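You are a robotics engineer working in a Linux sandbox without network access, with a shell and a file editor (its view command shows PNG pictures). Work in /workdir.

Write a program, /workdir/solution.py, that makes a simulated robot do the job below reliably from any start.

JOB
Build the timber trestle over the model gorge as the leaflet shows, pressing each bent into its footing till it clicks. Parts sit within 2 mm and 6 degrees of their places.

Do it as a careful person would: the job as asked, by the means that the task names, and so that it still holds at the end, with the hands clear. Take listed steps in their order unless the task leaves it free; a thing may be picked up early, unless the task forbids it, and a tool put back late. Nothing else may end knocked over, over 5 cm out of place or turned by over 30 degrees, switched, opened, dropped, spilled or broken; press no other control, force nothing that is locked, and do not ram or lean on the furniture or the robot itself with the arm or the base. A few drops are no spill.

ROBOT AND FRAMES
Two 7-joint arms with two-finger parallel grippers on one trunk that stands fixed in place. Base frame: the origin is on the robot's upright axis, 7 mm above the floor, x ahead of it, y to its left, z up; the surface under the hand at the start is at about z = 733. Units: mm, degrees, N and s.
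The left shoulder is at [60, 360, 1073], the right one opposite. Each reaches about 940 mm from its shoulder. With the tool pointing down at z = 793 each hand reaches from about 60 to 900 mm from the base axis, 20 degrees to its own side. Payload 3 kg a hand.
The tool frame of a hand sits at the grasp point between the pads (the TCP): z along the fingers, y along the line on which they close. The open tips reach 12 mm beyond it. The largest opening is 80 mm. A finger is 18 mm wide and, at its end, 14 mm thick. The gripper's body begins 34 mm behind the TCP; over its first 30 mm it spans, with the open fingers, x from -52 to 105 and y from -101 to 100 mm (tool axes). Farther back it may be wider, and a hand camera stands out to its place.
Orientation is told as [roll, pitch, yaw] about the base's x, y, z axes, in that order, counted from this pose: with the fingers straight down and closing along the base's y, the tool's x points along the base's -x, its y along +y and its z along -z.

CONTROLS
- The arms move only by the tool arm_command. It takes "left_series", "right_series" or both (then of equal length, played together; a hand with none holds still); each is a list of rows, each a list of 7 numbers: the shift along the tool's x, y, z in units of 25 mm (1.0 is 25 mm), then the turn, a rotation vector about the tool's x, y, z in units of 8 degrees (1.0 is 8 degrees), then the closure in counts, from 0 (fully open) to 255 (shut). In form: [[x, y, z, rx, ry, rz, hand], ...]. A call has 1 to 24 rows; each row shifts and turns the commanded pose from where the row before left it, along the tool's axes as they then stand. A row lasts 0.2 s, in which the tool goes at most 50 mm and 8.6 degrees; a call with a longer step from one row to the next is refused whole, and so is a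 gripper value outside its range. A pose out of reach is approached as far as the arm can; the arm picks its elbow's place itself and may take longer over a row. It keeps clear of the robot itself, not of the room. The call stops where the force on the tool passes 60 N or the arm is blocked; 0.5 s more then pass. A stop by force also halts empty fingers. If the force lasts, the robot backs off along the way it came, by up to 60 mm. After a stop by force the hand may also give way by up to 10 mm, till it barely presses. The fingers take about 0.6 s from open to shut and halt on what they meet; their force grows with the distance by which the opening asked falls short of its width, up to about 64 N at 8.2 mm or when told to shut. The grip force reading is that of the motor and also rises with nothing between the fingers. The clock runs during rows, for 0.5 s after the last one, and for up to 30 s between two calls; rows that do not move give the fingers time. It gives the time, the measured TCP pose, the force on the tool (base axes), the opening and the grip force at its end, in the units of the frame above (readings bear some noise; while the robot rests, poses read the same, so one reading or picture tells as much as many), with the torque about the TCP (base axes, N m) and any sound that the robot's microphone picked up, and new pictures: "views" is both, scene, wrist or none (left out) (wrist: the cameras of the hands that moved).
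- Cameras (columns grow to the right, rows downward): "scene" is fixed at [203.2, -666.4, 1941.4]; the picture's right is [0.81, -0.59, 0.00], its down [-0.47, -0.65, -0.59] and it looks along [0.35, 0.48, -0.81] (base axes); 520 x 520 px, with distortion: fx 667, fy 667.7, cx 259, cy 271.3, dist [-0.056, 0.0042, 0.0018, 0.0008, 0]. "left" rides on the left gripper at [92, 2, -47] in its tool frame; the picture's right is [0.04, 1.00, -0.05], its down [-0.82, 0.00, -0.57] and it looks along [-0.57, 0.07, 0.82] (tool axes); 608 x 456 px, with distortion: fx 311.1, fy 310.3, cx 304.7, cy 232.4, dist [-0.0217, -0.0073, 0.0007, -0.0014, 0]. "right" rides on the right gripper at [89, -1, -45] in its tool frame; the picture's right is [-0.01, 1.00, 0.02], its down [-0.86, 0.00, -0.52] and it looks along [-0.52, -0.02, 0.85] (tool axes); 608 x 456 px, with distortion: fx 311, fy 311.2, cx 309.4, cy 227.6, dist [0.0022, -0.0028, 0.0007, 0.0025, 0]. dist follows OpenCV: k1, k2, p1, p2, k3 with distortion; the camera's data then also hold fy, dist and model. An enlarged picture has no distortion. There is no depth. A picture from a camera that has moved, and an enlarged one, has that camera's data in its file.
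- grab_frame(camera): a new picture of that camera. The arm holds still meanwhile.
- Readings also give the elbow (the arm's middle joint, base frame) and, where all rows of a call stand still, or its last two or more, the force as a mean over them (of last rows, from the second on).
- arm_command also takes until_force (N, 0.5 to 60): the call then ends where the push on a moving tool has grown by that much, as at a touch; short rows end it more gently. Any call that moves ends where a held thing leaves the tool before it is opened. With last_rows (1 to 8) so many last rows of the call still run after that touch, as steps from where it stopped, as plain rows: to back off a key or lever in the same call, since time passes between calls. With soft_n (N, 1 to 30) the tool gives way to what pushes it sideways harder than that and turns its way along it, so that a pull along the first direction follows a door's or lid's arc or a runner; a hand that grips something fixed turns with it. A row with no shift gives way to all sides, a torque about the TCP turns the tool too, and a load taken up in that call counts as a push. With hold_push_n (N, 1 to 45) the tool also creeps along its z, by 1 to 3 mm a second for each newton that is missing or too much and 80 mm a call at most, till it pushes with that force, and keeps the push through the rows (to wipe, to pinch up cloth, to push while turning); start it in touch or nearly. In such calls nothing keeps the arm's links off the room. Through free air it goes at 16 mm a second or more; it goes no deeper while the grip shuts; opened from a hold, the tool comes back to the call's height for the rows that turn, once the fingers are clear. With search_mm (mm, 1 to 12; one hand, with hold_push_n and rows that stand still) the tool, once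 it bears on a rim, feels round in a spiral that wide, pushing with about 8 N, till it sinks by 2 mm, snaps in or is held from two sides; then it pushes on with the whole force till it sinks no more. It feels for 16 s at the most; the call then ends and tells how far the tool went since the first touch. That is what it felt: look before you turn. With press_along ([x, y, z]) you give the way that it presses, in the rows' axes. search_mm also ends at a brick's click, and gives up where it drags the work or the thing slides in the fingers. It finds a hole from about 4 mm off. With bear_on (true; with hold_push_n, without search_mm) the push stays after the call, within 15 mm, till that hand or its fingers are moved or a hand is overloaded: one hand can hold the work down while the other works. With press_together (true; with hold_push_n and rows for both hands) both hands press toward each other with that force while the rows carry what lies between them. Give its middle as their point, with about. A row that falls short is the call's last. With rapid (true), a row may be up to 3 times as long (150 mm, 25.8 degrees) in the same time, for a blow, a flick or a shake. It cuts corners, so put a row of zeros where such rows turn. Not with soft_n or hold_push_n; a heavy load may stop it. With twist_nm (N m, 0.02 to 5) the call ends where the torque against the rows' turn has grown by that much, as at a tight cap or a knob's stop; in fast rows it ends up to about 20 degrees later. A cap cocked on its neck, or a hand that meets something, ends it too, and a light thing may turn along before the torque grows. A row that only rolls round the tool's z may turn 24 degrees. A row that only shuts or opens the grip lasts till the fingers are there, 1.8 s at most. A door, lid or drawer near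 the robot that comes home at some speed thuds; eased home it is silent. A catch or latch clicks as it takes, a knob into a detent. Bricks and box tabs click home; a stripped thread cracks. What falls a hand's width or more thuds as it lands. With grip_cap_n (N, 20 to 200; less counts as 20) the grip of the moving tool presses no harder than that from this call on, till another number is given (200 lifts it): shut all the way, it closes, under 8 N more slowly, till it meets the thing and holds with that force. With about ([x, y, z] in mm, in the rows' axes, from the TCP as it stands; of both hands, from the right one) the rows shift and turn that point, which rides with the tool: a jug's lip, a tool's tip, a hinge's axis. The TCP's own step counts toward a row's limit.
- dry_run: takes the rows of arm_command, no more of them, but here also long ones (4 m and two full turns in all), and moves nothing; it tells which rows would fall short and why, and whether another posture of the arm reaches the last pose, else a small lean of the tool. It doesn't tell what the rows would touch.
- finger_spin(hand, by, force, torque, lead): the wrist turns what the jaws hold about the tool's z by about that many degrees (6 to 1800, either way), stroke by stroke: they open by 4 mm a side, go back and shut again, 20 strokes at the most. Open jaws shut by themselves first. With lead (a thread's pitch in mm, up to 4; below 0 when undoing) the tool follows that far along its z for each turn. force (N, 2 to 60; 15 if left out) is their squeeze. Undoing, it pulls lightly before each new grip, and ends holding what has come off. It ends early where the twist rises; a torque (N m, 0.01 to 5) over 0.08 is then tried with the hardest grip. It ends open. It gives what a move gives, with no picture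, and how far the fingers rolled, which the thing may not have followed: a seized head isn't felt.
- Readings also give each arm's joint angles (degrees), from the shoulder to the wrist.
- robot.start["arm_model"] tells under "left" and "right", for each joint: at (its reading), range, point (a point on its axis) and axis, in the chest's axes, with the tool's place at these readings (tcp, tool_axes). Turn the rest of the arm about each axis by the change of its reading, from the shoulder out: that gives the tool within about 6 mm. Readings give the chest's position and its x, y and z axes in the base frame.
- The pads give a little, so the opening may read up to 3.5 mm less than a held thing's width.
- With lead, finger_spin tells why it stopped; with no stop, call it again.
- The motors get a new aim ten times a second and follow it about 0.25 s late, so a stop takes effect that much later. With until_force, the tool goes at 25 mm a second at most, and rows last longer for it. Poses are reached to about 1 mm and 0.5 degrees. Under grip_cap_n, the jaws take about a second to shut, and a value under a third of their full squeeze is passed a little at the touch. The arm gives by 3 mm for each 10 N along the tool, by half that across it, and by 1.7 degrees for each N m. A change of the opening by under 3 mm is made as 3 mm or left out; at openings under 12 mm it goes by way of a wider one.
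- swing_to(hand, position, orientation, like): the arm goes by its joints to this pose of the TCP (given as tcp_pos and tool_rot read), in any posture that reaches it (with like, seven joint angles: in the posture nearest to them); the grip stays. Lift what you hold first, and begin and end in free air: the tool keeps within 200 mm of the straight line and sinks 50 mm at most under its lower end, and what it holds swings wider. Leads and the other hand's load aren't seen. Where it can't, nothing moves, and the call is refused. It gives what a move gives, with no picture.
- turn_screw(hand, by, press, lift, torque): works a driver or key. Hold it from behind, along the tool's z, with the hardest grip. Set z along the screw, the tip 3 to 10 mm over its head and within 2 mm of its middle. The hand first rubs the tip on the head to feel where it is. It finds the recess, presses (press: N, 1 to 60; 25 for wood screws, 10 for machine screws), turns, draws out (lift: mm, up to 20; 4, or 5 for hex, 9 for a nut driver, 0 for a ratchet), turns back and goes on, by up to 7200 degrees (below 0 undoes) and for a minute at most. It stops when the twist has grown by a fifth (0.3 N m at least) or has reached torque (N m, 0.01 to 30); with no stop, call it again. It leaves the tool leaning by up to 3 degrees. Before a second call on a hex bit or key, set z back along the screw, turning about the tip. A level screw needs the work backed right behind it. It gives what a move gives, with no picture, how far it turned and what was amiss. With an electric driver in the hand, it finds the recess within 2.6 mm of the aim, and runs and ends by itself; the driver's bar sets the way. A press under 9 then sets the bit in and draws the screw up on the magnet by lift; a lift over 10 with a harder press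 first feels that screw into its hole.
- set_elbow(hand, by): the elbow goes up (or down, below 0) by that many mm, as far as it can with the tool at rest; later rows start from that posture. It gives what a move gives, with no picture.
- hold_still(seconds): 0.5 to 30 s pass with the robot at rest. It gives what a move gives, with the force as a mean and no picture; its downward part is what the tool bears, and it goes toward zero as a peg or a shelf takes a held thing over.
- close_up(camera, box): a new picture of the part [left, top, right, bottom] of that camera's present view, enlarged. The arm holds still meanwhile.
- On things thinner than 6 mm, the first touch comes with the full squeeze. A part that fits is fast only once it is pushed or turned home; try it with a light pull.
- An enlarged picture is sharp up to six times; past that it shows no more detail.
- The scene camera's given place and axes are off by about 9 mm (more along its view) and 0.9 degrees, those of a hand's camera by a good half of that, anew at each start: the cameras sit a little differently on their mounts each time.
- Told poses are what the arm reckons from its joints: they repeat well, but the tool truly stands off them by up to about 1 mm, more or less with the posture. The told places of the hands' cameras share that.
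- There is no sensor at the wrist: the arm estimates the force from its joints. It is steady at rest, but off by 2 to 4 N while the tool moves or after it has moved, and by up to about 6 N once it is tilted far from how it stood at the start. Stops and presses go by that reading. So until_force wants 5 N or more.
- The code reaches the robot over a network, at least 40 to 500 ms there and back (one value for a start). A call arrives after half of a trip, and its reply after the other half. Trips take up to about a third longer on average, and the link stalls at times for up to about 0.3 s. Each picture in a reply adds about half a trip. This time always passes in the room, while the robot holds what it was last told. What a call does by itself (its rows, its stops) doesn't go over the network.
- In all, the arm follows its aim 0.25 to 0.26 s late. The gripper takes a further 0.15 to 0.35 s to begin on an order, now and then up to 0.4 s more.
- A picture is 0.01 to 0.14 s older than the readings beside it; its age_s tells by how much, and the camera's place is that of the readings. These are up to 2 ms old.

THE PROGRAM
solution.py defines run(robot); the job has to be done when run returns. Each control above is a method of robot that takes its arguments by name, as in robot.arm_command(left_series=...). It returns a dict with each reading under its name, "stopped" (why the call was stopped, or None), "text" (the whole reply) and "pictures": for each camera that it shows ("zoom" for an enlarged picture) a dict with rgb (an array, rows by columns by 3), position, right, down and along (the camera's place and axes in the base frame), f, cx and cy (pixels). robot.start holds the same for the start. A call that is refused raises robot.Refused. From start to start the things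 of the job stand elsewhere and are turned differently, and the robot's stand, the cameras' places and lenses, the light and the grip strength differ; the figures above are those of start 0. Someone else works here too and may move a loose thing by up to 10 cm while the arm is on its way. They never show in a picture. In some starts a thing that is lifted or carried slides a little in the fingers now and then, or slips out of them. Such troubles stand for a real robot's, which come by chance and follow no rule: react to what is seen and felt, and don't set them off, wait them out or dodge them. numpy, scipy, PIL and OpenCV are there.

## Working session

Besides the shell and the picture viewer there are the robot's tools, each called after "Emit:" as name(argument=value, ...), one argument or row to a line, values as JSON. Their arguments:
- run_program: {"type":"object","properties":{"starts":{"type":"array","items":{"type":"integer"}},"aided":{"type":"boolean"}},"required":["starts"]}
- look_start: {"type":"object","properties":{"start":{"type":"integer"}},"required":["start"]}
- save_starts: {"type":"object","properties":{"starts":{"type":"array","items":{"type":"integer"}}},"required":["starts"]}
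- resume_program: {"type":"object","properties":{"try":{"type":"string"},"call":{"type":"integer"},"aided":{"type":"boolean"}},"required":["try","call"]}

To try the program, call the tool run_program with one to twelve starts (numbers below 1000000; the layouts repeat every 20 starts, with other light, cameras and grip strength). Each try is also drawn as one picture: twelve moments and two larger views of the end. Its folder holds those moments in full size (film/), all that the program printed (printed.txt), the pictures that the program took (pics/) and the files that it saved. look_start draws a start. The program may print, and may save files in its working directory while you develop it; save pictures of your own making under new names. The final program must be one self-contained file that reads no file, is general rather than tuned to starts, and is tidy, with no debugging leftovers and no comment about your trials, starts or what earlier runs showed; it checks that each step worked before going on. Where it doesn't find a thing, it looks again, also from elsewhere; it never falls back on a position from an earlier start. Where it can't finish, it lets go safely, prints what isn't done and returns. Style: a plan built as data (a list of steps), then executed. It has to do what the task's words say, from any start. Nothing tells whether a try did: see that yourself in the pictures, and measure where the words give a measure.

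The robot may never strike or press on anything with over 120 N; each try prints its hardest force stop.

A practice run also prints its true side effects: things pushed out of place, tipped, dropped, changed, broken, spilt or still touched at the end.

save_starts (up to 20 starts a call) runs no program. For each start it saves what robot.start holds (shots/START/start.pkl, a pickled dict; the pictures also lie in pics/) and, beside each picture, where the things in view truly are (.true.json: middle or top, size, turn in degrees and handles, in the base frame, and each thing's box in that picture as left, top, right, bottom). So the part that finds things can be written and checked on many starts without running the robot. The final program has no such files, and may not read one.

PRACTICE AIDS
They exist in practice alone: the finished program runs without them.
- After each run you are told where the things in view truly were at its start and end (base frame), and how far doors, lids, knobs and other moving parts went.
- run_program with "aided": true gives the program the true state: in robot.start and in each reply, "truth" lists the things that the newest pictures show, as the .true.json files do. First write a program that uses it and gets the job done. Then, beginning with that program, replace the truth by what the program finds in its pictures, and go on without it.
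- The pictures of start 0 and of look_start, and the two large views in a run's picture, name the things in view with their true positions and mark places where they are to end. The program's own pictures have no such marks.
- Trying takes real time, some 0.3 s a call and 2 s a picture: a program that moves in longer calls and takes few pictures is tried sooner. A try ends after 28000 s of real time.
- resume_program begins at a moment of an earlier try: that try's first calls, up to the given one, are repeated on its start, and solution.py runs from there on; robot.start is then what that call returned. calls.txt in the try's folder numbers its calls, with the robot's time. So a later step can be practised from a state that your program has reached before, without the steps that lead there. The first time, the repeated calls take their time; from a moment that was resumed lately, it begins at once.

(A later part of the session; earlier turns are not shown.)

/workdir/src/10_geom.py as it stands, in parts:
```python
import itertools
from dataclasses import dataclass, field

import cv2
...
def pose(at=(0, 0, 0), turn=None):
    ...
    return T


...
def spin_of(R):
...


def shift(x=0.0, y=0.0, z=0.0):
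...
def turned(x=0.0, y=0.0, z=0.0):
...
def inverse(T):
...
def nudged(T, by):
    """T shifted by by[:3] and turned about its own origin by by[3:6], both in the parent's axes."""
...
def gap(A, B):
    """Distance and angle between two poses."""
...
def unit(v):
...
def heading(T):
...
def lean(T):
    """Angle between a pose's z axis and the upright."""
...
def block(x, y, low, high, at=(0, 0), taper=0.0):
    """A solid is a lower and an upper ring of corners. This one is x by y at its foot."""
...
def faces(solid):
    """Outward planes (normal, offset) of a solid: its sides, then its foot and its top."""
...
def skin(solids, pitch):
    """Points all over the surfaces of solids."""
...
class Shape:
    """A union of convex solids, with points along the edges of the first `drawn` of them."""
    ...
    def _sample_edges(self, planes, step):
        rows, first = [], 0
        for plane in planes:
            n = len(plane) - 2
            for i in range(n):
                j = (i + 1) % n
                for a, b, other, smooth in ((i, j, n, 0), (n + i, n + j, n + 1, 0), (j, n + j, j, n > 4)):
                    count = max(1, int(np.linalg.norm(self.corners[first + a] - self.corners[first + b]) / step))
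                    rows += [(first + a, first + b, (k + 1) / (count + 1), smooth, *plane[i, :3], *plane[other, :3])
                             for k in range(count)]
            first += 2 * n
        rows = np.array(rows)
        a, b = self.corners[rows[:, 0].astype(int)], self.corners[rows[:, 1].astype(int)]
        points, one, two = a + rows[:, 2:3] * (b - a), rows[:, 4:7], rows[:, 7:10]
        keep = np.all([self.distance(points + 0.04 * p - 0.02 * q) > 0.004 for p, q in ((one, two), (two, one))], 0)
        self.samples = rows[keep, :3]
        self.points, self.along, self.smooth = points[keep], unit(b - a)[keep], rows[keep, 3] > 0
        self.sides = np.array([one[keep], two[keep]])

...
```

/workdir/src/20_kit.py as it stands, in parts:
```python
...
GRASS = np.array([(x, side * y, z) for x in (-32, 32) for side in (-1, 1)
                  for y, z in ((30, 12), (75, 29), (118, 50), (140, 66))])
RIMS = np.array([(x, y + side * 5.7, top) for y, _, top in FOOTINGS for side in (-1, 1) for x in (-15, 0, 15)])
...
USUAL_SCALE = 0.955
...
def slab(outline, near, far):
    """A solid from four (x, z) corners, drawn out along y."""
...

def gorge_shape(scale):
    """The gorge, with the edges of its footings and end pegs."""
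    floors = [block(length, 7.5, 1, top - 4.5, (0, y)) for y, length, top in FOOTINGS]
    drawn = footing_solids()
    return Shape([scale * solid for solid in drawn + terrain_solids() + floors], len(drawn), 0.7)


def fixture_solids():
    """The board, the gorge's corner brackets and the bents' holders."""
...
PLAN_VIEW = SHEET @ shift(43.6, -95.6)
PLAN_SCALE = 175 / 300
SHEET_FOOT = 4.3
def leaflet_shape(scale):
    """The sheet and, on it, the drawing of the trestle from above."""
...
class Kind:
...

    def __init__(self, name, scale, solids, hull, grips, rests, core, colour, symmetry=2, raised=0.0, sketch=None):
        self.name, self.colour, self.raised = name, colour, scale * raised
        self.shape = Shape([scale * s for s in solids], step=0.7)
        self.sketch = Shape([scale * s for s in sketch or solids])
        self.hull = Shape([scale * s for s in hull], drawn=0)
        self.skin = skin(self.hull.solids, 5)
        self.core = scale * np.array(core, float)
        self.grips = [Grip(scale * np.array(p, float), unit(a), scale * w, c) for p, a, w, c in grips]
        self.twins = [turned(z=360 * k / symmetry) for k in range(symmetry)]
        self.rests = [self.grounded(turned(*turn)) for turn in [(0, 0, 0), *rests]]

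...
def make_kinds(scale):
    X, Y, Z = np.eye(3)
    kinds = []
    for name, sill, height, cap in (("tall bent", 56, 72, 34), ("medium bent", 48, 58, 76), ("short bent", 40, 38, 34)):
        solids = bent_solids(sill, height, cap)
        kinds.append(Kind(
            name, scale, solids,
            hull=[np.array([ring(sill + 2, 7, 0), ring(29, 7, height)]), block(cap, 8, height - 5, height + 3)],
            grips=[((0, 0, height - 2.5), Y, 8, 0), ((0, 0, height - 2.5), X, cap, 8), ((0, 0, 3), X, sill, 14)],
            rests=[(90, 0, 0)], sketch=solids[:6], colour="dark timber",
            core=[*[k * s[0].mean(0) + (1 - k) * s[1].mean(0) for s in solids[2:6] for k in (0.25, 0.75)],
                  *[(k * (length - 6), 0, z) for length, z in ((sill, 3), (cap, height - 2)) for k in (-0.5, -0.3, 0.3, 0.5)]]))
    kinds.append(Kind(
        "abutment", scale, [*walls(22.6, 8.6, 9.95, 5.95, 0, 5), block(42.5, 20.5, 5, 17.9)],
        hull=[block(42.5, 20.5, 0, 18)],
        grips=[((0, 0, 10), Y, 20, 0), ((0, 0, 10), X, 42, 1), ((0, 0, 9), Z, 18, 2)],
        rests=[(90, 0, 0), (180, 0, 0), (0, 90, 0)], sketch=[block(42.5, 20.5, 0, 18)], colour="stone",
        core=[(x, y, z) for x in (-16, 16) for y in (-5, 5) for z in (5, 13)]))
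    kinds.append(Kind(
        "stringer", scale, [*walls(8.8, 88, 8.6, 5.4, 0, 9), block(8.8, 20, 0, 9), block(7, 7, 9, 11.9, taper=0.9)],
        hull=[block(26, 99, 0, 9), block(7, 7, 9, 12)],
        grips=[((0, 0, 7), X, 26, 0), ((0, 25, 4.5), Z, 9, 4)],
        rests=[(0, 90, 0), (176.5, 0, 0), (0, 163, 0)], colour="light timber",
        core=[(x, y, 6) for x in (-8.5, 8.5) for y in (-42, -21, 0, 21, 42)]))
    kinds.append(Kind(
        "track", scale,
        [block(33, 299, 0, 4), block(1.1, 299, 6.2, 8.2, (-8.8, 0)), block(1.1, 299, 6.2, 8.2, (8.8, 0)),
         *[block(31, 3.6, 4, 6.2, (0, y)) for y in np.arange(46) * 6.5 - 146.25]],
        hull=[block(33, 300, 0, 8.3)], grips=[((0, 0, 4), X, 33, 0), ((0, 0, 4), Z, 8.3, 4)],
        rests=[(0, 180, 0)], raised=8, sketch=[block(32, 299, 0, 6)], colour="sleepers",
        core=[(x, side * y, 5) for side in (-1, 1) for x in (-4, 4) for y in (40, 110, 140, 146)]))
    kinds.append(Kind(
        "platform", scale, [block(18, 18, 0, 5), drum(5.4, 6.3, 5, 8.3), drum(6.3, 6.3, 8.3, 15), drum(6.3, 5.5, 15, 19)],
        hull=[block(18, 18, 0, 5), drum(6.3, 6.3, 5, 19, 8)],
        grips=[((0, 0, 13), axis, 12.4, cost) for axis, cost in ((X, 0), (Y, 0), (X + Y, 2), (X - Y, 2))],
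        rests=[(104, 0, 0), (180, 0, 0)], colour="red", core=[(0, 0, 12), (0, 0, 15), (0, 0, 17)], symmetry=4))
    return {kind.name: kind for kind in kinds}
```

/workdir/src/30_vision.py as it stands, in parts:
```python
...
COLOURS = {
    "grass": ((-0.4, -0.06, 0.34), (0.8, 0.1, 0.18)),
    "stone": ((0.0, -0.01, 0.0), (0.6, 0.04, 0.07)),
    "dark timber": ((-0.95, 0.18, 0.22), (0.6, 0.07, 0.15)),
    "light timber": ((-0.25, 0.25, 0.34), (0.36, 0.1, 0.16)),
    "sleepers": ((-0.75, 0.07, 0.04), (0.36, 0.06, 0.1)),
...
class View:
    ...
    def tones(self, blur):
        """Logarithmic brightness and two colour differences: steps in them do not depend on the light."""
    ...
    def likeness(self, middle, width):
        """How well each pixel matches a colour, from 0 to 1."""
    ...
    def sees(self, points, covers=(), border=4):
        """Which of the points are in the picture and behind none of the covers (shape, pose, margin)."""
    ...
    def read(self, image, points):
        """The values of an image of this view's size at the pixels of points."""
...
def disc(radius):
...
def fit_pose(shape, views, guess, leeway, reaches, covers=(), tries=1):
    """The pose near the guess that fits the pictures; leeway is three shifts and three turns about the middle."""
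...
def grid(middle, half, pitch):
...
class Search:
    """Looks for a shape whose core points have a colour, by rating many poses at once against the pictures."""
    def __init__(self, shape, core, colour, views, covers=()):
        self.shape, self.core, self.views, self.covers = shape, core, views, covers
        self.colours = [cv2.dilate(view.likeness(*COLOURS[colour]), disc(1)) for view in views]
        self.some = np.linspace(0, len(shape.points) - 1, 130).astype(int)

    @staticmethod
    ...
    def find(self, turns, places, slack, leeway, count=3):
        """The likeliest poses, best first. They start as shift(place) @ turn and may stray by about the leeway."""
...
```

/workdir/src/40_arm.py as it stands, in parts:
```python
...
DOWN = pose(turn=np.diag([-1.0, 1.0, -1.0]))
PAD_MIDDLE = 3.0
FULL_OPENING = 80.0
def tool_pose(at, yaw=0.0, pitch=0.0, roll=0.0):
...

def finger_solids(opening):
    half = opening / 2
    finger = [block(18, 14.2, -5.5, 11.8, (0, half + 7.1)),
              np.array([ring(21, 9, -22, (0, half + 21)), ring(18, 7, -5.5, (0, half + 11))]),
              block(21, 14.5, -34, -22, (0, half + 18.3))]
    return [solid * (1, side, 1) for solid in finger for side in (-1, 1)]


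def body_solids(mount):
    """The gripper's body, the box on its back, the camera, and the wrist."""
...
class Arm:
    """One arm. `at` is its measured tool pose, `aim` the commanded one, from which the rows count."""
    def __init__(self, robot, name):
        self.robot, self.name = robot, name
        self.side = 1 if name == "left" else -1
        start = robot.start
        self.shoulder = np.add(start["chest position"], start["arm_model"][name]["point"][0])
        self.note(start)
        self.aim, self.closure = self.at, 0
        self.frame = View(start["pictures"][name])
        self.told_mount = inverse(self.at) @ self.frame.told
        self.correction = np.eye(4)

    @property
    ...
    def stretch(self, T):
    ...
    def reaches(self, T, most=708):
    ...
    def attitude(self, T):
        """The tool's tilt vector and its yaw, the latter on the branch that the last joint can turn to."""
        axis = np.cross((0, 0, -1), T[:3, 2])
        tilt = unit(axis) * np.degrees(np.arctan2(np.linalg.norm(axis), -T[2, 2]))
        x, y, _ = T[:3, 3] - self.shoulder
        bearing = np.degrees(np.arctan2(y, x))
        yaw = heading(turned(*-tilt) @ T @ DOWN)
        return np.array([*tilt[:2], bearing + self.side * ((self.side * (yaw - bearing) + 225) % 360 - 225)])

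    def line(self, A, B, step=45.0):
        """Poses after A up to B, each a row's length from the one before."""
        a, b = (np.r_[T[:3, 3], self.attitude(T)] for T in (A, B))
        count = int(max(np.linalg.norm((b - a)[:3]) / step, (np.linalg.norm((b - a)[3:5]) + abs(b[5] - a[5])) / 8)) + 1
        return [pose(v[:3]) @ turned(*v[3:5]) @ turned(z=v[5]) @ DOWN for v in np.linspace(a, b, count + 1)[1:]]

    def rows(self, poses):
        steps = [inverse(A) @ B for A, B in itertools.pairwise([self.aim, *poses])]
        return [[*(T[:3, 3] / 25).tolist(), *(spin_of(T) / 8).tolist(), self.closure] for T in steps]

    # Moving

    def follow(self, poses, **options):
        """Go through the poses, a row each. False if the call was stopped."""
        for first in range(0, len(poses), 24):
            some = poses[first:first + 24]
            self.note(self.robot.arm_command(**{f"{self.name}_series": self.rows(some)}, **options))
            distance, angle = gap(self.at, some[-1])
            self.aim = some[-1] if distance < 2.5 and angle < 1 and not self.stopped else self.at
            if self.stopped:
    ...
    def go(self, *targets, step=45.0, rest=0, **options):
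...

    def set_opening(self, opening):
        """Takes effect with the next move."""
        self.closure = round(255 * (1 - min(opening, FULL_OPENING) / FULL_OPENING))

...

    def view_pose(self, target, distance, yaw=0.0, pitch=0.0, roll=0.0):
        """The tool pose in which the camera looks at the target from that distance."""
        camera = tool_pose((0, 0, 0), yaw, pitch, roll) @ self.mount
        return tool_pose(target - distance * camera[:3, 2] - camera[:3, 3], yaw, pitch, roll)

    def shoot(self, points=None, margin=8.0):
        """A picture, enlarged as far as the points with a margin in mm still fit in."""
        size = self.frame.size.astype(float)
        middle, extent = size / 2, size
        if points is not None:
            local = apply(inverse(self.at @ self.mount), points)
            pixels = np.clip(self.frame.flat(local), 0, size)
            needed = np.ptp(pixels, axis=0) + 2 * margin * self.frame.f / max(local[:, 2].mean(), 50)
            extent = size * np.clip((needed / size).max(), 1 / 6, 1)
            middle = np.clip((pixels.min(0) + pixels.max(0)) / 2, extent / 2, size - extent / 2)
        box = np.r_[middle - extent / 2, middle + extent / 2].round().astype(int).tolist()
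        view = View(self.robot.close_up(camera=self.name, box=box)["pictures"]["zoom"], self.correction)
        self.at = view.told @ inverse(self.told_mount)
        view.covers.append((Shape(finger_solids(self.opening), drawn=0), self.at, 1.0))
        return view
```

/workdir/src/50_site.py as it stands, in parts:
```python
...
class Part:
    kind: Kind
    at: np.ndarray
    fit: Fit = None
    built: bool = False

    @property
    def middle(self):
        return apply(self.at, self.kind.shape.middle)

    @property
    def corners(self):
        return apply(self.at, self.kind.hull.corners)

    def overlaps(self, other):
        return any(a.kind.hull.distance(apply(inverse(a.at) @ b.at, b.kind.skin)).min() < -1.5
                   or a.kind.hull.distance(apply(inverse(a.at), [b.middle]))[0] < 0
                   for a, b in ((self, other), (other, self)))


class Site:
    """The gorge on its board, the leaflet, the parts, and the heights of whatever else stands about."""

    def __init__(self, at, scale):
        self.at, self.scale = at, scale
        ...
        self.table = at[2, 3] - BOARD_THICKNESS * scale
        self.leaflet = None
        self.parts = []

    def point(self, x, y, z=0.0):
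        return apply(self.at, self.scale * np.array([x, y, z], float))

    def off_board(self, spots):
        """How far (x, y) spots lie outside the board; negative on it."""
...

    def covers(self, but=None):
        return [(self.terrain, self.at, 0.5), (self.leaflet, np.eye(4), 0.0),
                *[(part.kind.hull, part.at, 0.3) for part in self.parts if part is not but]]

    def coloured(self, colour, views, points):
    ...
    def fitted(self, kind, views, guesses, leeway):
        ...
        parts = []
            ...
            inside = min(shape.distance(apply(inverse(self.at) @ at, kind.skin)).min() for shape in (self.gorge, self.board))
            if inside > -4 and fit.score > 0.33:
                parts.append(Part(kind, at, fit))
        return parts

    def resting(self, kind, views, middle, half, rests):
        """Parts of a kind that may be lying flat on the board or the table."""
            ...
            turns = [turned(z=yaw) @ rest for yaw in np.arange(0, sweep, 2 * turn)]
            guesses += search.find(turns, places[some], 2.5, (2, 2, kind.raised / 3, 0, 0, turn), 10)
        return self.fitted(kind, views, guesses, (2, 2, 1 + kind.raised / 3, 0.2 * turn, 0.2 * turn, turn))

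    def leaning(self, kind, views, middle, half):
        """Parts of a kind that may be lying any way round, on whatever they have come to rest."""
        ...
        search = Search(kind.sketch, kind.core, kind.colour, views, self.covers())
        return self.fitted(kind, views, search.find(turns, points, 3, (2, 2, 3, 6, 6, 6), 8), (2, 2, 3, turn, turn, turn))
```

```bash
cd /workdir && python3 - <<'E'
p='/workdir/src/20_kit.py';s=open(p).read()
s=s.replace("def __init__(self, name, scale, solids,","def __init__(self, name, count, scale, solids,")
s=s.replace("self.name, self.colour, self.raised = name, colour, scale * raised","self.name, self.count, self.colour, self.raised = name, count, colour, scale * raised")
s=s.replace('''    for name, sill, height, cap in (("tall bent", 56, 72, 34), ("medium bent", 48, 58, 76), ("short bent", 40, 38, 34)):''','''    for name, count, sill, height, cap in (
            ("tall bent", 1, 56, 72, 34), ("medium bent", 2, 48, 58, 76), ("short bent", 2, 40, 38, 34)):''')
s=s.replace("            name, scale, solids,","            name, count, scale, solids,")
for n,c in (("abutment",2),("stringer",3),("track",1),("platform",2)): s=s.replace(f'"{n}", scale,',f'"{n}", {c}, scale,')
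s=s.replace('''grips=[((0, 0, height - 2.5), Y, 8, 0), ((0, 0, height - 2.5), X, cap, 8), ((0, 0, 3), X, sill, 14)],''','''grips=[*[((x, 0, height - 2.5), Y, 8, abs(x) / 2) for x in (0, -7, 7)],
                   ((0, 0, height - 2.5), X, cap, 15), ((0, 0, 3), X, sill, 20)],''')
s=s.replace('''grips=[((0, 0, 7), X, 26, 0), ((0, 25, 4.5), Z, 9, 4)],
        rests=[(0, 90, 0), (176.5, 0, 0), (0, 163, 0)],''','''grips=[*[((0, y, 7), X, 26, abs(y) / 3) for y in (0, -25, 25)], ((0, 25, 4.5), Z, 9, 10)],
        rests=[(0, 90, 0), (90, 0, 0), (176.5, 0, 0)],''')
s=s.replace('''hull=[block(33, 300, 0, 8.3)], grips=[((0, 0, 4), X, 33, 0), ((0, 0, 4), Z, 8.3, 4)],''','''hull=[block(33, 299, 0, 8.3)], grips=[((0, y, 4), X, 33, abs(y) / 3) for y in (0, -22, 22)],''')
open(p,'w').write(s)

p='/workdir/src/40_arm.py';s=open(p).read()
old=s[s.index("    def view_pose("):s.index("    def shoot(")]
s=s.replace(old,'''    def view_poses(self, eye, target):
        """The tool poses in reach that put the camera at the eye, facing the target; the handiest first."""
        along = unit(target - eye)
        right = unit(np.cross((1, 0, 0), along))
        facing = pose(eye, np.c_[right, np.cross(along, right), along])
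        poses = [facing @ turned(z=roll) @ turned(x=-6) @ inverse(self.mount) for roll in range(0, 360, 10)]
        yaw = self.attitude(self.aim)[2]
        return sorted((T for T in poses if self.reaches(T, 695) and tilt(T) < 45),
                      key=lambda T: tilt(T) + 0.2 * abs(self.attitude(T)[2] - yaw))

''')
s=s.replace('''def finger_solids(''','''def tilt(tool):
    return lean(tool @ DOWN)


def finger_solids(''')
s=s.replace('''        tilt = unit(axis) * np.degrees(np.arctan2(np.linalg.norm(axis), -T[2, 2]))''','''        tipped = unit(axis) * tilt(T)''').replace("turned(*-tilt)","turned(*-tipped)").replace("[*tilt[:2], bearing","[*tipped[:2], bearing")
s=s.replace("        self.correction = np.eye(4)\n","        self.correction, self.grey = np.eye(4), None\n")
s=s.replace('["zoom"], self.correction)','["zoom"], self.correction, self.grey)')
s=s.replace('''    # Moving
''','''    def can_follow(self, *targets):
        """Asks the robot whether the arm gets through these poses."""
        poses = [T for A, B in itertools.pairwise([self.aim, *targets]) for T in self.line(A, B)[::-1][::9][::-1]]
        try:
            return "fall short" not in self.robot.dry_run(**{f"{self.name}_series": self.rows(poses[:24])})["text"]
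        except self.robot.Refused:
            return False

    # Moving
''')
s=s.replace('''    def set_opening(self, opening):''','''    def settle(self, target):
        """Come to rest close to the target, making up for the joints' friction."""
        self.go(target, step=8, rest=2)
        for _ in range(4):
            error = np.r_[target[:3, 3] - self.at[:3, 3], spin_of(target[:3, :3] @ self.at[:3, :3].T)]
            if self.stopped or np.all(np.abs(error) < (0.25, 0.25, 1, 0.35, 0.35, 0.15)):
                break
            self.go(nudged(self.aim, 0.8 * error), rest=2)

    def lower(self, distance, force, step=1.0):
        """Go straight down until the force has grown by that much. True if it did."""
        start = self.aim
        if self.go(shift(z=-distance) @ start, step=max(step, distance / 22), until_force=force):
            return False
        self.aim = shift(z=self.at[2, 3] - start[2, 3]) @ start
        return True

    def move_fingers(self, opening):
        self.set_opening(opening)
        self.follow([self.aim] * 3)

    def set_opening(self, opening):''')
open(p,'w').write(s)

p='/workdir/src/50_site.py';s=open(p).read()
s=s.replace("    built: bool = False\n","    sure: bool = False\n    built: bool = False\n")
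s=s.replace('''        self.leaflet = None
        self.parts = []
''','''        self.leaflet = None
        self.parts, self.mistaken = [], []
        self.ground, self.clutter = Relief(self.table), Relief(self.table - 50)
        self.ground.add([self.gorge, Shape([scale * solid for solid in fixture_solids()], drawn=0)], at)
''')
s=s.replace('''        return [(self.terrain, self.at, 0.5), (self.leaflet, np.eye(4), 0.0),
                *[(part.kind.hull, part.at, 0.3) for part in self.parts if part is not but]]
''','''        return [(self.terrain, self.at, -0.5), (self.leaflet, np.eye(4), 0.0),
                *[(part.kind.hull, part.at, -0.2) for part in self.parts if part is not but]]

    def relief(self, but=None):
        relief = Relief(self.ground.heights)
        for part in self.parts:
            if part is not but:
                relief.add([part.kind.hull], part.at)
        return relief

    def loose(self, kind):
        return [part for part in self.parts if part.kind is kind and not part.built]

    def lacks(self, kind):
        return sum(part.kind is kind for part in self.parts) < kind.count
''')
s=s.replace('''            if inside > -4 and fit.score > 0.33:
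                parts.append(Part(kind, at, fit))''','''            part = Part(kind, at, fit)
            if inside > -4 and fit.score > 0.4 and not any(map(part.overlaps, self.parts)):
                parts.append(part)''')
s=s.replace('''class Site:''','''class Relief:
    """The height of whatever stands on each square millimetre in front of the robot."""
    CORNER, SIZE = np.array([150, -750]), np.array([1100, 1500])

    def __init__(self, heights):
        self.heights = np.full(self.SIZE, heights, np.float32)
        self._widened = {}

    def cells(self, points):
        return (points[:, :2] - self.CORNER).round().astype(int).clip(0, self.SIZE - 1)

    def add(self, shapes, at):
        self._widened = {}
        for solid in (apply(at, solid) for shape in shapes for solid in shape.solids):
            cells = self.cells(solid.reshape(-1, 3))
            window = tuple(slice(a, b + 1) for a, b in zip(cells.min(0), cells.max(0)))
            planes = faces(solid)
            rise = np.where(np.abs(planes[:, 2]) < 1e-6, 1e-6, planes[:, 2])
            cuts = -((np.moveaxis(np.mgrid[window], 0, -1) + self.CORNER) @ planes[:, :2].T + planes[:, 3]) / rise
            top, bottom = cuts[..., rise > 0].min(2), cuts[..., rise < 0].max(2)
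            self.heights[window] = np.maximum(self.heights[window], np.where(top > bottom, top, 0))

    def clearance(self, points, margin):
        """How far the lowest of the points is above everything within the margin around it."""
        if margin not in self._widened:
            self._widened[margin] = cv2.dilate(self.heights, disc(margin))
        return (points[:, 2] - self._widened[margin][tuple(self.cells(points).T)]).min()


class Site:''')
s=s.replace("(2, 2, kind.raised / 3, 0, 0, turn), 10)","(2, 2, kind.raised / 3, 0, 0, turn), 1 if kind.raised else 6)")
s+='''    def candidates(self, kind, views, middle, half, thorough):
        usual = len(kind.rests) if kind.shape.radius < 26 else 1
        found = self.resting(kind, views, middle, half, kind.rests[:usual])
        if thorough and not any(part.fit.score > 0.7 for part in found):
            found += self.resting(kind, views, middle, half, kind.rests[usual:])
        if thorough and not any(part.fit.score > 0.7 for part in found):
            found += self.leaning(kind, views, middle, half)
        return found

    def find_parts(self, views, middle, half, wanted=None):
        """Find the loose parts within a region anew. Those of the wanted kind may lie any way round."""
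        self.parts = [part for part in self.parts if part.built or np.any(np.abs(part.corners - middle)[:, :2] > half)]
        known = len(self.parts)
        for colour in ("sleepers", "light timber", "dark timber", "red", "stone"):
            while found := [part for kind in self.kinds.values() if kind.colour == colour and self.lacks(kind)
                            for part in self.candidates(kind, views, middle, half, kind is wanted)]:
                for rank, part in enumerate(sorted(found, key=self.belief, reverse=True)):
                    if self.lacks(part.kind) and not any(map(part.overlaps, self.parts)):
                        if rank and part.fit.score < 0.62:
                            break
                        self.parts.append(part)
        return self.parts[known:]

    def belief(self, part):
        """The evidence for a part, less where a closer look has already shown that none is there."""
        return part.fit.evidence / 4 ** sum(np.linalg.norm(part.middle - other.middle) < 15 for other in self.mistaken)

    def find_clutter(self, views):
        """Beside the board, a column is taken up as far as no picture shows the bare table through it."""
        spots = grid(self.at[:2, 3], (400, 650), 6)
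        spots = np.c_[spots, np.full(len(spots), self.table)][self.off_board(spots) > 12]
        spots = spots[self.leaflet.distance(spots) > 8]
        levels = np.arange(6, 170, 12)
        blocked, free = np.zeros((2, len(levels), len(spots)), bool)
        for view in views:
            shown = spots[view.sees(spots, self.covers()[:2]) & (spots[:, 0] < self.at[0, 3] + 100)]
            tone = np.median(view.read(view.tones(0.7), shown), 0) - view.grey
            bare = cv2.erode(cv2.blur(view.likeness(tuple(tone), (0.7, 0.06, 0.08)), (3, 3)), disc(2)) > 0.5
            for k, level in enumerate(levels):
                points = spots + (0, 0, level)
                seen, through = view.sees(points, self.covers()[:2]), view.read(bare, points)
                free[k] |= seen & through
                blocked[k] |= seen & ~through
        heights = 12 * np.cumprod(~free, 0).sum(0) * blocked[0]
        self.clutter.add([Shape([block(7, 7, 0, h, spot)], drawn=0) for spot, h in zip(spots, heights) if h > 36],
                         shift(z=self.table))


'''
s=s.replace("turn, turn, turn))\n\n\n    def candidates","turn, turn, turn))\n\n    def candidates")
open(p,'w').write(s)

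p='/workdir/src/30_vision.py';s=open(p).read()
s=s.replace('''        self.some = np.linspace(0, len(shape.points) - 1, 130).astype(int)
''','''        shares = np.cumsum(shape.lengths ** -0.5)
        self.some = np.searchsorted(shares, np.linspace(0, shares[-1], 130))
''')
open(p,'w').write(s)
p='/workdir/src/10_geom.py';s=open(p).read()
s=s.replace("        self.samples = rows[keep, :3]\n","        self.samples = rows[keep, :3]\n        self.lengths = np.linalg.norm(b - a, axis=1)[keep]\n")
s=s.replace("import itertools\nfrom dataclasses import dataclass, field","import itertools\nfrom dataclasses import dataclass\nfrom functools import lru_cache")
open(p,'w').write(s)
E
cat > src/60_grasp.py <<'E'
# ---------------------------------------------------------------- choosing grasps

# Where on the pads (tool x, z) a grip's point may lie, and the price of that.
PAD_SPOTS = (((0, 3), 0), ((0, 6), 1), ((0, 8.5), 3), ((-3.5, 6.5), 2.5), ((3.5, 6.5), 2.5), ((-7, 10), 8), ((7, 10), 8))
# Room between each open finger and the part, and its price.
GAPS = ((6.0, 0), (4.0, 1.5), (2.5, 5), (1.6, 14))
RELEASE_GAP = 2.5
# The price of coming within (sideways, vertical) mm of something.
FINGER_ROOM = (((0, 0.6), np.inf), ((1, 0.6), 25), ((2, 0.6), 6), ((4, 0.6), 2), ((0, 2), 2.5))
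BODY_ROOM = (((3, 2), np.inf), ((7, 6), 20), ((14, 12), 5))
CLUTTER_ROOM = (((4, -40), 30), ((4, 0), 30), ((14, 10), 12))
DETOUR_PRICE = 35


@lru_cache(None)
def finger_points(opening):
    return skin(finger_solids(opening), 3)


@lru_cache(None)
def body_points(arm):
    return skin(body_solids(arm.mount), 9)


@lru_cache(None)
def hand_shape(arm, opening):
    return Shape(finger_solids(opening) + body_solids(arm.mount), drawn=0)


@dataclass
class Grasp:
    """hold: the tool's pose in the part's frame; goal: where the part is to be put."""
    price: float
    arm: Arm
    part: Part
    hold: np.ndarray
    width: float
    opening: float
    goal: np.ndarray


def holds(part):
    """The ways to hold a part as it lies: (price, hold, width)."""
    up = part.at[2, :3]
    for grip in part.kind.grips:
        if abs(grip.axis @ up) > 0.8:
            continue
        for y in (grip.axis, -grip.axis):
            z = unit((up @ y) * y - up)
            frame = pose(grip.point, np.c_[np.cross(y, z), y, z])
            for angle, ((x, depth), price) in itertools.product(np.arange(-70, 71, 5), PAD_SPOTS):
                yield grip.cost + price, frame @ turned(y=angle) @ shift(-x, 0, -depth), grip.width


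def effort(arm, tool):
    """The price of a tool pose by its posture alone."""
    if tilt(tool) > 72 or not arm.reaches(tool):
        return np.inf
    return (0.2 * tilt(tool) + 0.3 * max(0, tilt(tool) - 45) + 0.15 * max(0, arm.stretch(tool) - 670)
            + 0.025 * abs(arm.attitude(tool)[2] + 30 * arm.side))


def crowding(arm, tool, opening, relief, clutter):
    """The price of a tool pose by what the hand comes near to."""
    fingers, body = apply(tool, finger_points(opening)), apply(tool, body_points(arm))
    return sum(price for heights, points, room in ((relief, fingers, FINGER_ROOM), (relief, body, BODY_ROOM),
                                                   (clutter, body, CLUTTER_ROOM))
               for (margin, lift), price in room if heights.clearance(points, margin) < lift)


def plan_grasps(site, arms, part, goals):
    """Grasps that take a part from where it lies to one of the goals (price, pose); the cheapest first."""
    relief = site.relief(but=part)
    options = []
    for (price, hold, width), arm in itertools.product(holds(part), arms):
        price += effort(arm, part.at @ hold)
        if price < np.inf:
            options += [(price + extra + effort(arm, goal @ hold), arm, hold, width, goal) for extra, goal in goals]
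    grasps = []
    for price, arm, hold, width, goal in sorted(options, key=lambda option: option[0]):
        if price >= (sorted(grasp.price for grasp in grasps)[40] if len(grasps) > 40 else np.inf):
            break
        if hand_shape(arm, width).distance(apply(inverse(hold), part.kind.skin)).min() < -0.8:
            continue
        price += crowding(arm, goal @ hold, min(width + 2 * RELEASE_GAP, FULL_OPENING), relief, site.clutter)
        if price < np.inf:
            extra, opening = min((extra + crowding(arm, part.at @ hold, width + 2 * room, relief, site.clutter),
                                  width + 2 * room) for room, extra in GAPS if width + 2 * room < FULL_OPENING)
            if extra < np.inf:
                grasps.append(Grasp(price + extra, arm, part, hold, width, opening, goal))
    return sorted(grasps, key=lambda grasp: grasp.price)


def resting_goals(site, part):
    """Poses (price, pose) on a free spot of the table, from which either hand can take the part anew."""
    relief = site.relief(but=part)
    patch = grid((0, 0, 0), (45, max(60, part.kind.shape.radius + 10), 0), 5)
    spots = sorted(grid((site.point(-215, 0)[0], 0, site.table), (40, 240, 0), 20),
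                   key=lambda spot: abs(spot[1]) - spot[0])
    spot = next((spot for spot in spots if relief.clearance(spot + patch, 4) > -1
                 and site.clutter.clearance(spot + 2.5 * patch, 14) > -1), None)
    if spot is None:
        return []
    yaws = (0, 180) if part.kind.shape.radius > 100 else range(0, 360, 45)
    upright = part.kind.rests[0]
    halfway = [rest for rest in part.kind.rests if lean(rest) < lean(part.at) - 45 and rest is not upright]
    return [(DETOUR_PRICE * (1 if rest is upright else 2), pose(spot) @ turned(z=yaw) @ rest)
            for rest in [upright, *halfway] for yaw in yaws]


E
cat > src/70_build.py <<'E'
# ---------------------------------------------------------------- the plan

@dataclass
class Step:
    """Put a part at a place in the gorge's frame, where it sinks `depth` into a slot or over a peg."""
    part: str
    place: tuple
    depth: float
    clicks: bool = False

    def __str__(self):
        y = self.place[1]
        return f"the {'left' if y > 0 else 'right' if y < 0 else 'middle'} {self.part}"


def make_plan(barrels):
    """The leaflet's steps; barrels are the (x, y) at which its view from above shows them."""
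    return [
        Step("tall bent", (0, 0, 12), 4.5, clicks=True),
        *[Step("medium bent", (0, y, 26), 4.5, clicks=True) for y in (-50, 50)],
        *[Step("short bent", (0, y, 46), 4.5, clicks=True) for y in (-100, 100)],
        *[Step("abutment", (0, y, 66), 4.4) for y in (139, -139)],
        *[Step("stringer", (0, y, 84), 3.0) for y in (100, 0, -100)],
        Step("track", (0, 0, 93), 3.0),
        *[Step("platform", (x, y, 84), 3.0) for x, y in barrels],
    ]


class Setback(Exception):
    """Something did not work; the step may be tried again."""


# ---------------------------------------------------------------- measuring the gorge and the cameras

@dataclass
class Sighting:
    """The pose of a gorge of the usual scale in a camera, and the pose of that camera as it was told."""
    arm: Arm
    told: np.ndarray
    seen_as: np.ndarray
    weight: float


def reconcile(sightings, arms):
    """The gorge's pose and scale that agree best with the sightings. Corrects the cameras' mounts to match."""
    first = sightings[0].told @ sightings[0].seen_as
    pivot = np.array([0, 0, 35])

    def unpack(values):
        return (pose(first[:3, 3] + values[:3]) @ turned(z=heading(first) + values[3]), USUAL_SCALE + values[4] / 100,
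                {arm: nudged(np.eye(4), six) for arm, six in zip(arms, values[5:].reshape(2, 6))})

    def misfits(values):
        at, scale, corrections = unpack(values)
        rows = [values[4:] / np.r_[3, [3, 3, 8, 0.5, 0.5, 0.5] * 2]]
        for one in sightings:
            expected = inverse(one.told @ corrections[one.arm]) @ at
            offset = apply(one.seen_as, pivot * USUAL_SCALE) * scale / USUAL_SCALE - apply(expected, pivot * scale)
            turn = spin_of(one.seen_as[:3, :3] @ expected[:3, :3].T)
            rows.append(one.weight * np.r_[offset, turn] / (0.35, 0.35, 0.7, 0.25, 0.25, 0.08))
        return np.concatenate(rows)

    at, scale, corrections = unpack(least_squares(misfits, np.zeros(17), loss="soft_l1", f_scale=1.5).x)
    for arm in arms:
        arm.correction = corrections[arm]
    return at, scale


def spot_gorge(view, middle, half, yaws, slack):
    """The pose in which a gorge of the usual scale fits the picture best, and its score."""
    shape = gorge_shape(USUAL_SCALE)
    ray = unit(middle - view.at[:3, 3])
    places = np.concatenate([grid(middle + depth * ray, (*half[:2], 0), 1.5 * slack)
                             for depth in np.arange(-half[2], half[2] + 1, 5 * slack)])
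    green = cv2.blur(view.likeness(*COLOURS["grass"]), (round(view.f / 6),) * 2)
    guesses = Search(shape, USUAL_SCALE * GRASS, "grass", [view]).find(
        [turned(z=yaw) for yaw in yaws], places[view.read(green, places) > 0.2], slack, (1.5, 1.5, 3, 0.2, 0.2, 0.6))
    fits = [fit_pose(shape, [view], guess, (2.5, 2.5, 5, 0.7, 0.7, 1), (2.5, 2, 1.5, 1, 0.7, 0.5), tries=6)
            for guess in guesses]
    return max(((at, fit.score) for at, fit in fits), key=lambda found: found[1], default=(None, 0))


# ---------------------------------------------------------------- looking round

class Surveyor:
    """Moves the hands through free air and finds out where things are."""

    def __init__(self, robot):
        self.left, self.right = self.arms = [Arm(robot, "left"), Arm(robot, "right")]
        self.busy = set(self.arms)
        self.site = None
        self.sightings = []

    def travel(self, arm, target, load=None, but=None):
        """Go up, across and down to the target, as high as the hand and its load (points, tool axes) need."""
        for other in self.busy - {arm}:
            self.park(other)
        self.busy.add(arm)
        return arm.go(*self.route(arm, target, load, but), step=45 if load is None else 25, rest=2)

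    def route(self, arm, target, load=None, but=None):
        height = max(arm.aim[2, 3], target[2, 3])
        if self.site:
            points = np.r_[finger_points(round(arm.opening)), body_points(arm), np.zeros((1, 3)) if load is None else load]
            maps = (self.site.relief(but), self.site.clutter)
            height = max(height, *(T[2, 3] + 10 - relief.clearance(apply(T, points), 7)
                                   for T in arm.line(arm.aim, target, 10) for relief in maps))
        corners = [shift(z=height - T[2, 3]) @ T for T in (arm.aim, target) if height - T[2, 3] > 1]
        return [*corners, target]

    def park(self, arm):
        arm.set_opening(FULL_OPENING)
        arm.go(*self.route(arm, tool_pose((330, 500 * arm.side, 1070))))
        self.busy.discard(arm)

    def look(self, arm, eye, target, points=None):
        """A picture of the points, from as near to the eye as the arm gets."""
        arm.set_opening(FULL_OPENING)
        towards = unit((arm.shoulder - eye) * (1, 1, 0)) + (0, 0, 0.15)
        for retreat in range(0, 400, 25):
            clear = (T for T in arm.view_poses(eye + retreat * towards, target) if not self.site
                     or self.site.ground.clearance(apply(T, np.r_[body_points(arm), finger_points(FULL_OPENING)]), 14) > 35)
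            for tool in itertools.islice(clear, 0, 8, 4):
                if arm.can_follow(tool) and self.travel(arm, tool):
                    return arm.shoot(points)
        return arm.shoot(points)

    def find_gorge(self):
        for x, y in ((700, 0), (700, 250), (700, -250), (520, 0)):
            arm, middle = self.left if y >= 0 else self.right, np.array([x, y, 750])
            view = self.look(arm, middle + (-200, 0, 365), middle + (40, 0, 0))
            at, score = spot_gorge(view, middle, (170, 280, 40), np.arange(-20, 21, 2), 2)
            if score > 0.4:
                self.sightings = [Sighting(arm, view.told, inverse(view.at) @ at, 0.2)]
                self.left.grey = self.right.grey = view.grey
                self.site = Site(*reconcile(self.sightings, self.arms))
                if self.calibrate(self.left) and self.calibrate(self.right):
                    return
        raise Setback("the gorge was not found")

    def calibrate(self, arm):
        """Look at the gorge from several sides, to learn where it is and how the camera sits on this hand."""
        greys = []
        for eye, target in CALIBRATION_VIEWS:
            site = self.site
            eye, target = (site.point(x, arm.side * y, z) for x, y, z in (eye, target))
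            view = self.look(arm, eye, target, apply(site.at, site.scale * RIMS * (2.2, 1.1, 1)))
            middle = view.at[:3, 3] + (site.at[:3, 3] - view.at[:3, 3]) * USUAL_SCALE / site.scale
            at, score = spot_gorge(view, middle, (15, 15, 18), heading(site.at) + np.arange(-3, 4), 1.2)
            if score > 0.6:
                self.sightings.append(Sighting(arm, view.told, inverse(view.at) @ at, score ** 2))
                self.site = Site(*reconcile(self.sightings, self.arms))
                greys.append(np.median(view.read(view.tones(0.7), apply(at, USUAL_SCALE * RIMS)), 0))
                arm.grey = np.median(greys, 0)
            if len(greys) == 5:
                break
        return len(greys) >= 4

    def read_leaflet(self):
        """Notes where the leaflet stands, and returns the places of the barrels in its view from above."""
        site, shape = self.site, leaflet_shape(1.0)
        for arm, eye in ((self.right, (-80, -60, 340)), (self.left, (-60, 20, 320)), (self.right, (-150, -150, 400))):
            view = self.look(arm, site.point(*eye), site.point(170, -40, 40))
            places = np.concatenate([grid(site.point(170, 0, z), (130, 200, 0), 6) for z in range(-26, 7, 8)])
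            guesses = Search(shape, apply(PLAN_VIEW, PLAN_SCALE * GRASS * (1, 1, 0)), "grass", [view]).find(
                [turned(z=yaw) for yaw in range(-20, 21, 2)], places, 4, (3, 3, 4, 0, 0, 1), 2)
            for guess in guesses:
                at, fit = fit_pose(shape, [view], guess, (4, 4, 6, 0.1, 0.3, 1), (6, 4, 3, 2), tries=6)
                ends = [[(x, y) for x in (-29, 29)] for y in (50, -50)]
                red = np.array([[view.read(view.tones(1.2)[..., 1], apply(
                    at @ PLAN_VIEW, PLAN_SCALE * grid((x, y, 0), (5, 5, 0), 1))).max() for x, y in pair] for pair in ends])
                if fit.score > 0.7 and np.ptp(red, axis=1).min() > 0.12:
                    eye = view.at[:3, 3]
                    scale = (site.table + SHEET_FOOT - eye[2]) / (at[2, 3] - eye[2])
                    site.add_leaflet(pose(eye + scale * (at[:3, 3] - eye), at[:3, :3]), scale)
                    return [pair[k] for pair, k in zip(ends, red.argmax(1))]
        raise Setback("the leaflet could not be read")

    def survey(self, wanted=None, turn=0):
        """Look over the whole table. Each turn looks from other places."""
        site, views = self.site, []
        for arm in sorted(self.arms, key=lambda arm: arm not in self.busy):
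            for eye, target in SURVEY_VIEWS:
                eye, target = (site.point(x, arm.side * y, z) for x, y, z in (eye, target))
                views.append(self.look(arm, eye + apply(turned(z=130 * turn), (50 * (turn > 0), 0, 0)), target))
        site.find_parts(views, site.point(-20, 0), (380, 580), wanted)
        return views

    def views_round(self, points, count, turn=0):
        """Enlarged pictures of the points from up to three sides."""
        middle = (points.min(0) + points.max(0)) / 2
        arm = max(self.arms, key=lambda arm: arm.side * middle[1] + 60 * (arm in self.busy))
        height = max(self.site.table + 290, middle[2] + 200) - middle[2]
        return [self.look(arm, middle + apply(turned(z=35 * turn), (x, arm.side * y, height)), middle, points)
                for x, y in ((-110, -70), (-50, 140), (70, 30))[:count]]

    def inspect(self, middle, half, wanted, turn=0):
        """Look closely at a region, and find the loose parts in it anew."""
        points = block(2 * half, 2 * half, self.site.table, max(self.site.table + 40, middle[2]), middle).reshape(-1, 3)
        for part in self.site.find_parts(self.views_round(points, 3, turn), middle, (half, half), wanted):
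            part.sure = part.fit.score > 0.55 and np.abs(part.middle - middle)[:2].max() < half - 5

    def locate(self, kind):
        """The loose parts of a kind whose poses are known from close by."""
        site = self.site
        for turn in range(7):
            if sure := [part for part in site.loose(kind) if part.sure]:
                return sure
            if site.loose(kind):
                part = max(site.loose(kind), key=site.belief)
                site.parts.remove(part)
                self.inspect(part.middle, kind.shape.radius + part.doubt, kind, turn)
                if not any(other.sure for other in site.loose(kind)):
                    site.mistaken.append(part)
            else:
                self.survey(kind, turn + 1)
        raise Setback(f"no loose {kind.name} was found")

    def drift(self, views, but, covers=()):
        """How the gorge and what is built on it appear shifted in these pictures."""
        site = self.site
        pivot = site.at @ shift(z=60)
        things = [(site.gorge, site.at, site.covers(but)[1:])]
        things += [(part.kind.shape, part.at, [cover for cover in site.covers(but) if cover[1] is not part.at])
                   for part in site.parts if part.built and part is not but]
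        sights = [(view, shape, [*own, *covers]) for view in views for shape, _, own in things]
        fit = fit_edges(sights, lambda values: [inverse(view.at) @ nudged(pivot, values) @ inverse(pivot) @ at
                                                for view in views for _, at, _ in things],
                        (0.7, 0.7, 0.5, 0.12, 0.12, 0.2), (1.6, 1.2, 0.8, 0.5), most=200)
        say('   drift', fit.values, round(fit.score, 2), sum(fit.counts))
        return nudged(pivot, fit.values * (fit.score > 0.35)) @ inverse(pivot)


# ---------------------------------------------------------------- building

class Builder(Surveyor):

    def choose_grasp(self, parts, goal, may_rest):
        grasps = []
        for part in parts:
            grasps += plan_grasps(self.site, self.arms, part, [(0, goal @ twin) for twin in part.kind.twins])
        if may_rest and min((grasp.price for grasp in grasps), default=np.inf) > DETOUR_PRICE:
            for part in parts:
                grasps += plan_grasps(self.site, self.arms, part, resting_goals(self.site, part))
        for grasp in sorted(grasps, key=lambda grasp: grasp.price)[:60]:
            take, put = grasp.part.at @ grasp.hold, grasp.goal @ grasp.hold
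            for other in self.busy - {grasp.arm}:
                self.park(other)
            if grasp.arm.can_follow(shift(z=100) @ take, take, shift(z=100) @ take, shift(z=40) @ put, shift(z=-8) @ put):
                return grasp
            say('   dry run failed', round(grasp.price))
        raise Setback("no hand can take it")

    def pick(self, grasp):
        arm, part, kind, site = grasp.arm, grasp.part, grasp.part.kind, self.site
        arm.set_opening(FULL_OPENING)
        for rise in (50, 100, 160):
            self.travel(arm, shift(z=rise) @ part.at @ grasp.hold)
            view = arm.shoot(part.corners, 12)
            if view.sees(apply(part.at, kind.core), site.covers(part)).mean() > 0.5:
                turn = np.degrees(1 / kind.shape.radius)
                at, fit = fit_pose(kind.shape, [view], part.at, (1, 1, 0.4, 0.2 * turn, 0.2 * turn, turn),
                                   (2, 1.2, 0.8, 0.5), site.covers(part), tries=3)
                say('   pregrasp', rise, fit.values, round(fit.score, 2))
                if fit.score < 0.4:
                    part.sure, part.doubt = False, 110
                    raise Setback("it is no longer where it was")
                part.at = at
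                break
        take = part.at @ grasp.hold
        way = unit((0, 0, 1) - take[2, 1] * take[:3, 1])
        arm.move_fingers(grasp.opening)
        arm.settle(pose(22 * way) @ take)
        part.sure = False
        if not arm.go(pose(-22 * way) @ arm.aim, step=4, rest=1, until_force=9):
            arm.go(pose(50 * way) @ arm.aim)
            raise Setback("the fingers met something")
        say('   at grasp', apply(inverse(take), arm.at[:3, 3]))
        arm.move_fingers(0)
        say('   closed', arm.opening, round(grasp.width, 1), arm.force)
        if not self.holding(grasp):
            arm.move_fingers(grasp.opening)
            arm.go(pose(50 * way) @ arm.aim, step=15)
            raise Setback("the fingers did not close on it")
        grasp.hold = grasp.hold @ pose(apply(inverse(take), arm.at[:3, 3]) * (1, 0, 1))
        arm.go(shift(z=14) @ arm.aim, step=4)
        self.check_hold(grasp)

    @staticmethod
    def holding(grasp):
        return -3.6 < grasp.arm.opening - grasp.width < 2

    def check_hold(self, grasp):
        """Keeps track of a carried part; if it is gone, it will be looked for below the hand."""
        grasp.part.at = grasp.arm.at @ inverse(grasp.hold)
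        if grasp.arm.stopped:
            say('   STOP', grasp.arm.stopped, grasp.arm.opening)
            grasp.arm.move_fingers(0)
        if not self.holding(grasp):
            grasp.part.doubt = 110
            raise Setback("it slipped out of the fingers")

    def carry(self, grasp, rise):
        load = apply(inverse(grasp.hold), grasp.part.kind.skin)
        for _ in range(3):
            arrived = self.travel(grasp.arm, shift(z=rise) @ grasp.goal @ grasp.hold, load, grasp.part)
            self.check_hold(grasp)
            if arrived:
                break

    def see_hold(self, grasp):
        """Measure how the part sits in the fingers. Returns the picture."""
        arm, part, kind = grasp.arm, grasp.part, grasp.part.kind
        self.check_hold(grasp)
        view = arm.shoot(part.corners, 30)
        pivot, turn = arm.at @ shift(z=PAD_MIDDLE), np.degrees(1 / min(kind.shape.radius, 40))
        back = inverse(grasp.hold @ shift(z=PAD_MIDDLE))
        best = None
        for start in np.random.default_rng(0).normal(size=(40, 6)) * np.linspace(0, 5, 40)[:, None] * (1, 0, 1, 0.3, 1, 0):
            fit = fit_edges([(view, kind.shape, self.site.covers(part))],
                            lambda values: [inverse(view.at) @ pivot @ nudged(np.eye(4), values) @ back],
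                            (1.2, 0.4, 0.8, turn, 2 * turn, 0.4 * turn), (2.5, 1.5, 1, 0.6, 0.4), start)
            best = fit if best is None or fit.score > best.score + 0.04 else best
            if best.score > 0.65:
                break
        say('   in hand', best.values, round(best.score, 2), best.counts)
        if best.score > 0.35:
            grasp.hold = inverse(shift(z=PAD_MIDDLE) @ nudged(np.eye(4), best.values) @ back)
        part.at = arm.at @ inverse(grasp.hold)
        return view

    def release(self, grasp):
        arm = grasp.arm
        grasp.part.at = arm.at @ inverse(grasp.hold)
        arm.move_fingers(grasp.width + 2 * RELEASE_GAP)
        arm.go(shift(z=20) @ arm.aim, step=6)
        arm.go(shift(z=30) @ arm.aim)

    def set_down(self, grasp):
        """Put a part on the table."""
        self.carry(grasp, 15)
        self.see_hold(grasp)
        grasp.arm.settle(shift(z=4) @ grasp.goal @ grasp.hold)
        grasp.arm.lower(12, 5)
        self.release(grasp)

    def seat(self, grasp, step):
        """Bring a part over its place, lower it until it has gone in, and press it home."""
        arm, part, depth = grasp.arm, grasp.part, step.depth * self.site.scale
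        self.carry(grasp, depth + 10)
        for _ in range(6):
            view = self.see_hold(grasp)
            target = self.drift([view], part, [(part.kind.hull, part.at, 0.5)]) @ grasp.goal @ grasp.hold
            distance, angle = gap(shift(z=depth + 10) @ target, arm.at)
            if distance > 4 or angle > 4:
                arm.go(shift(z=depth + 10) @ target, step=5, rest=2)
                continue
            arm.settle(shift(z=depth + 1.5) @ target)
            a = arm.at[:3, 3] - target[:3, 3]
            arm.lower(depth + 10, 6)
            short = arm.at[2, 3] - target[2, 3]
            say('   touch', a, arm.at[:3, 3] - target[:3, 3], spin_of(arm.at @ inverse(target)), arm.force, arm.heard)
            if short < depth - 1.3:
                clicked = "snap" in arm.heard
                for force in (30, 48) if step.clicks else (14,):
                    if not clicked:
                        arm.lower(force, force, 2)
                        clicked = "snap" in arm.heard
                        say('   press', force, arm.at[:3, 3] - target[:3, 3], spin_of(arm.at @ inverse(target)), arm.force, arm.heard, arm.opening)
                self.release(grasp)
                return clicked
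            arm.go(shift(z=depth + 10) @ target, step=5, rest=2)
        self.release(grasp)
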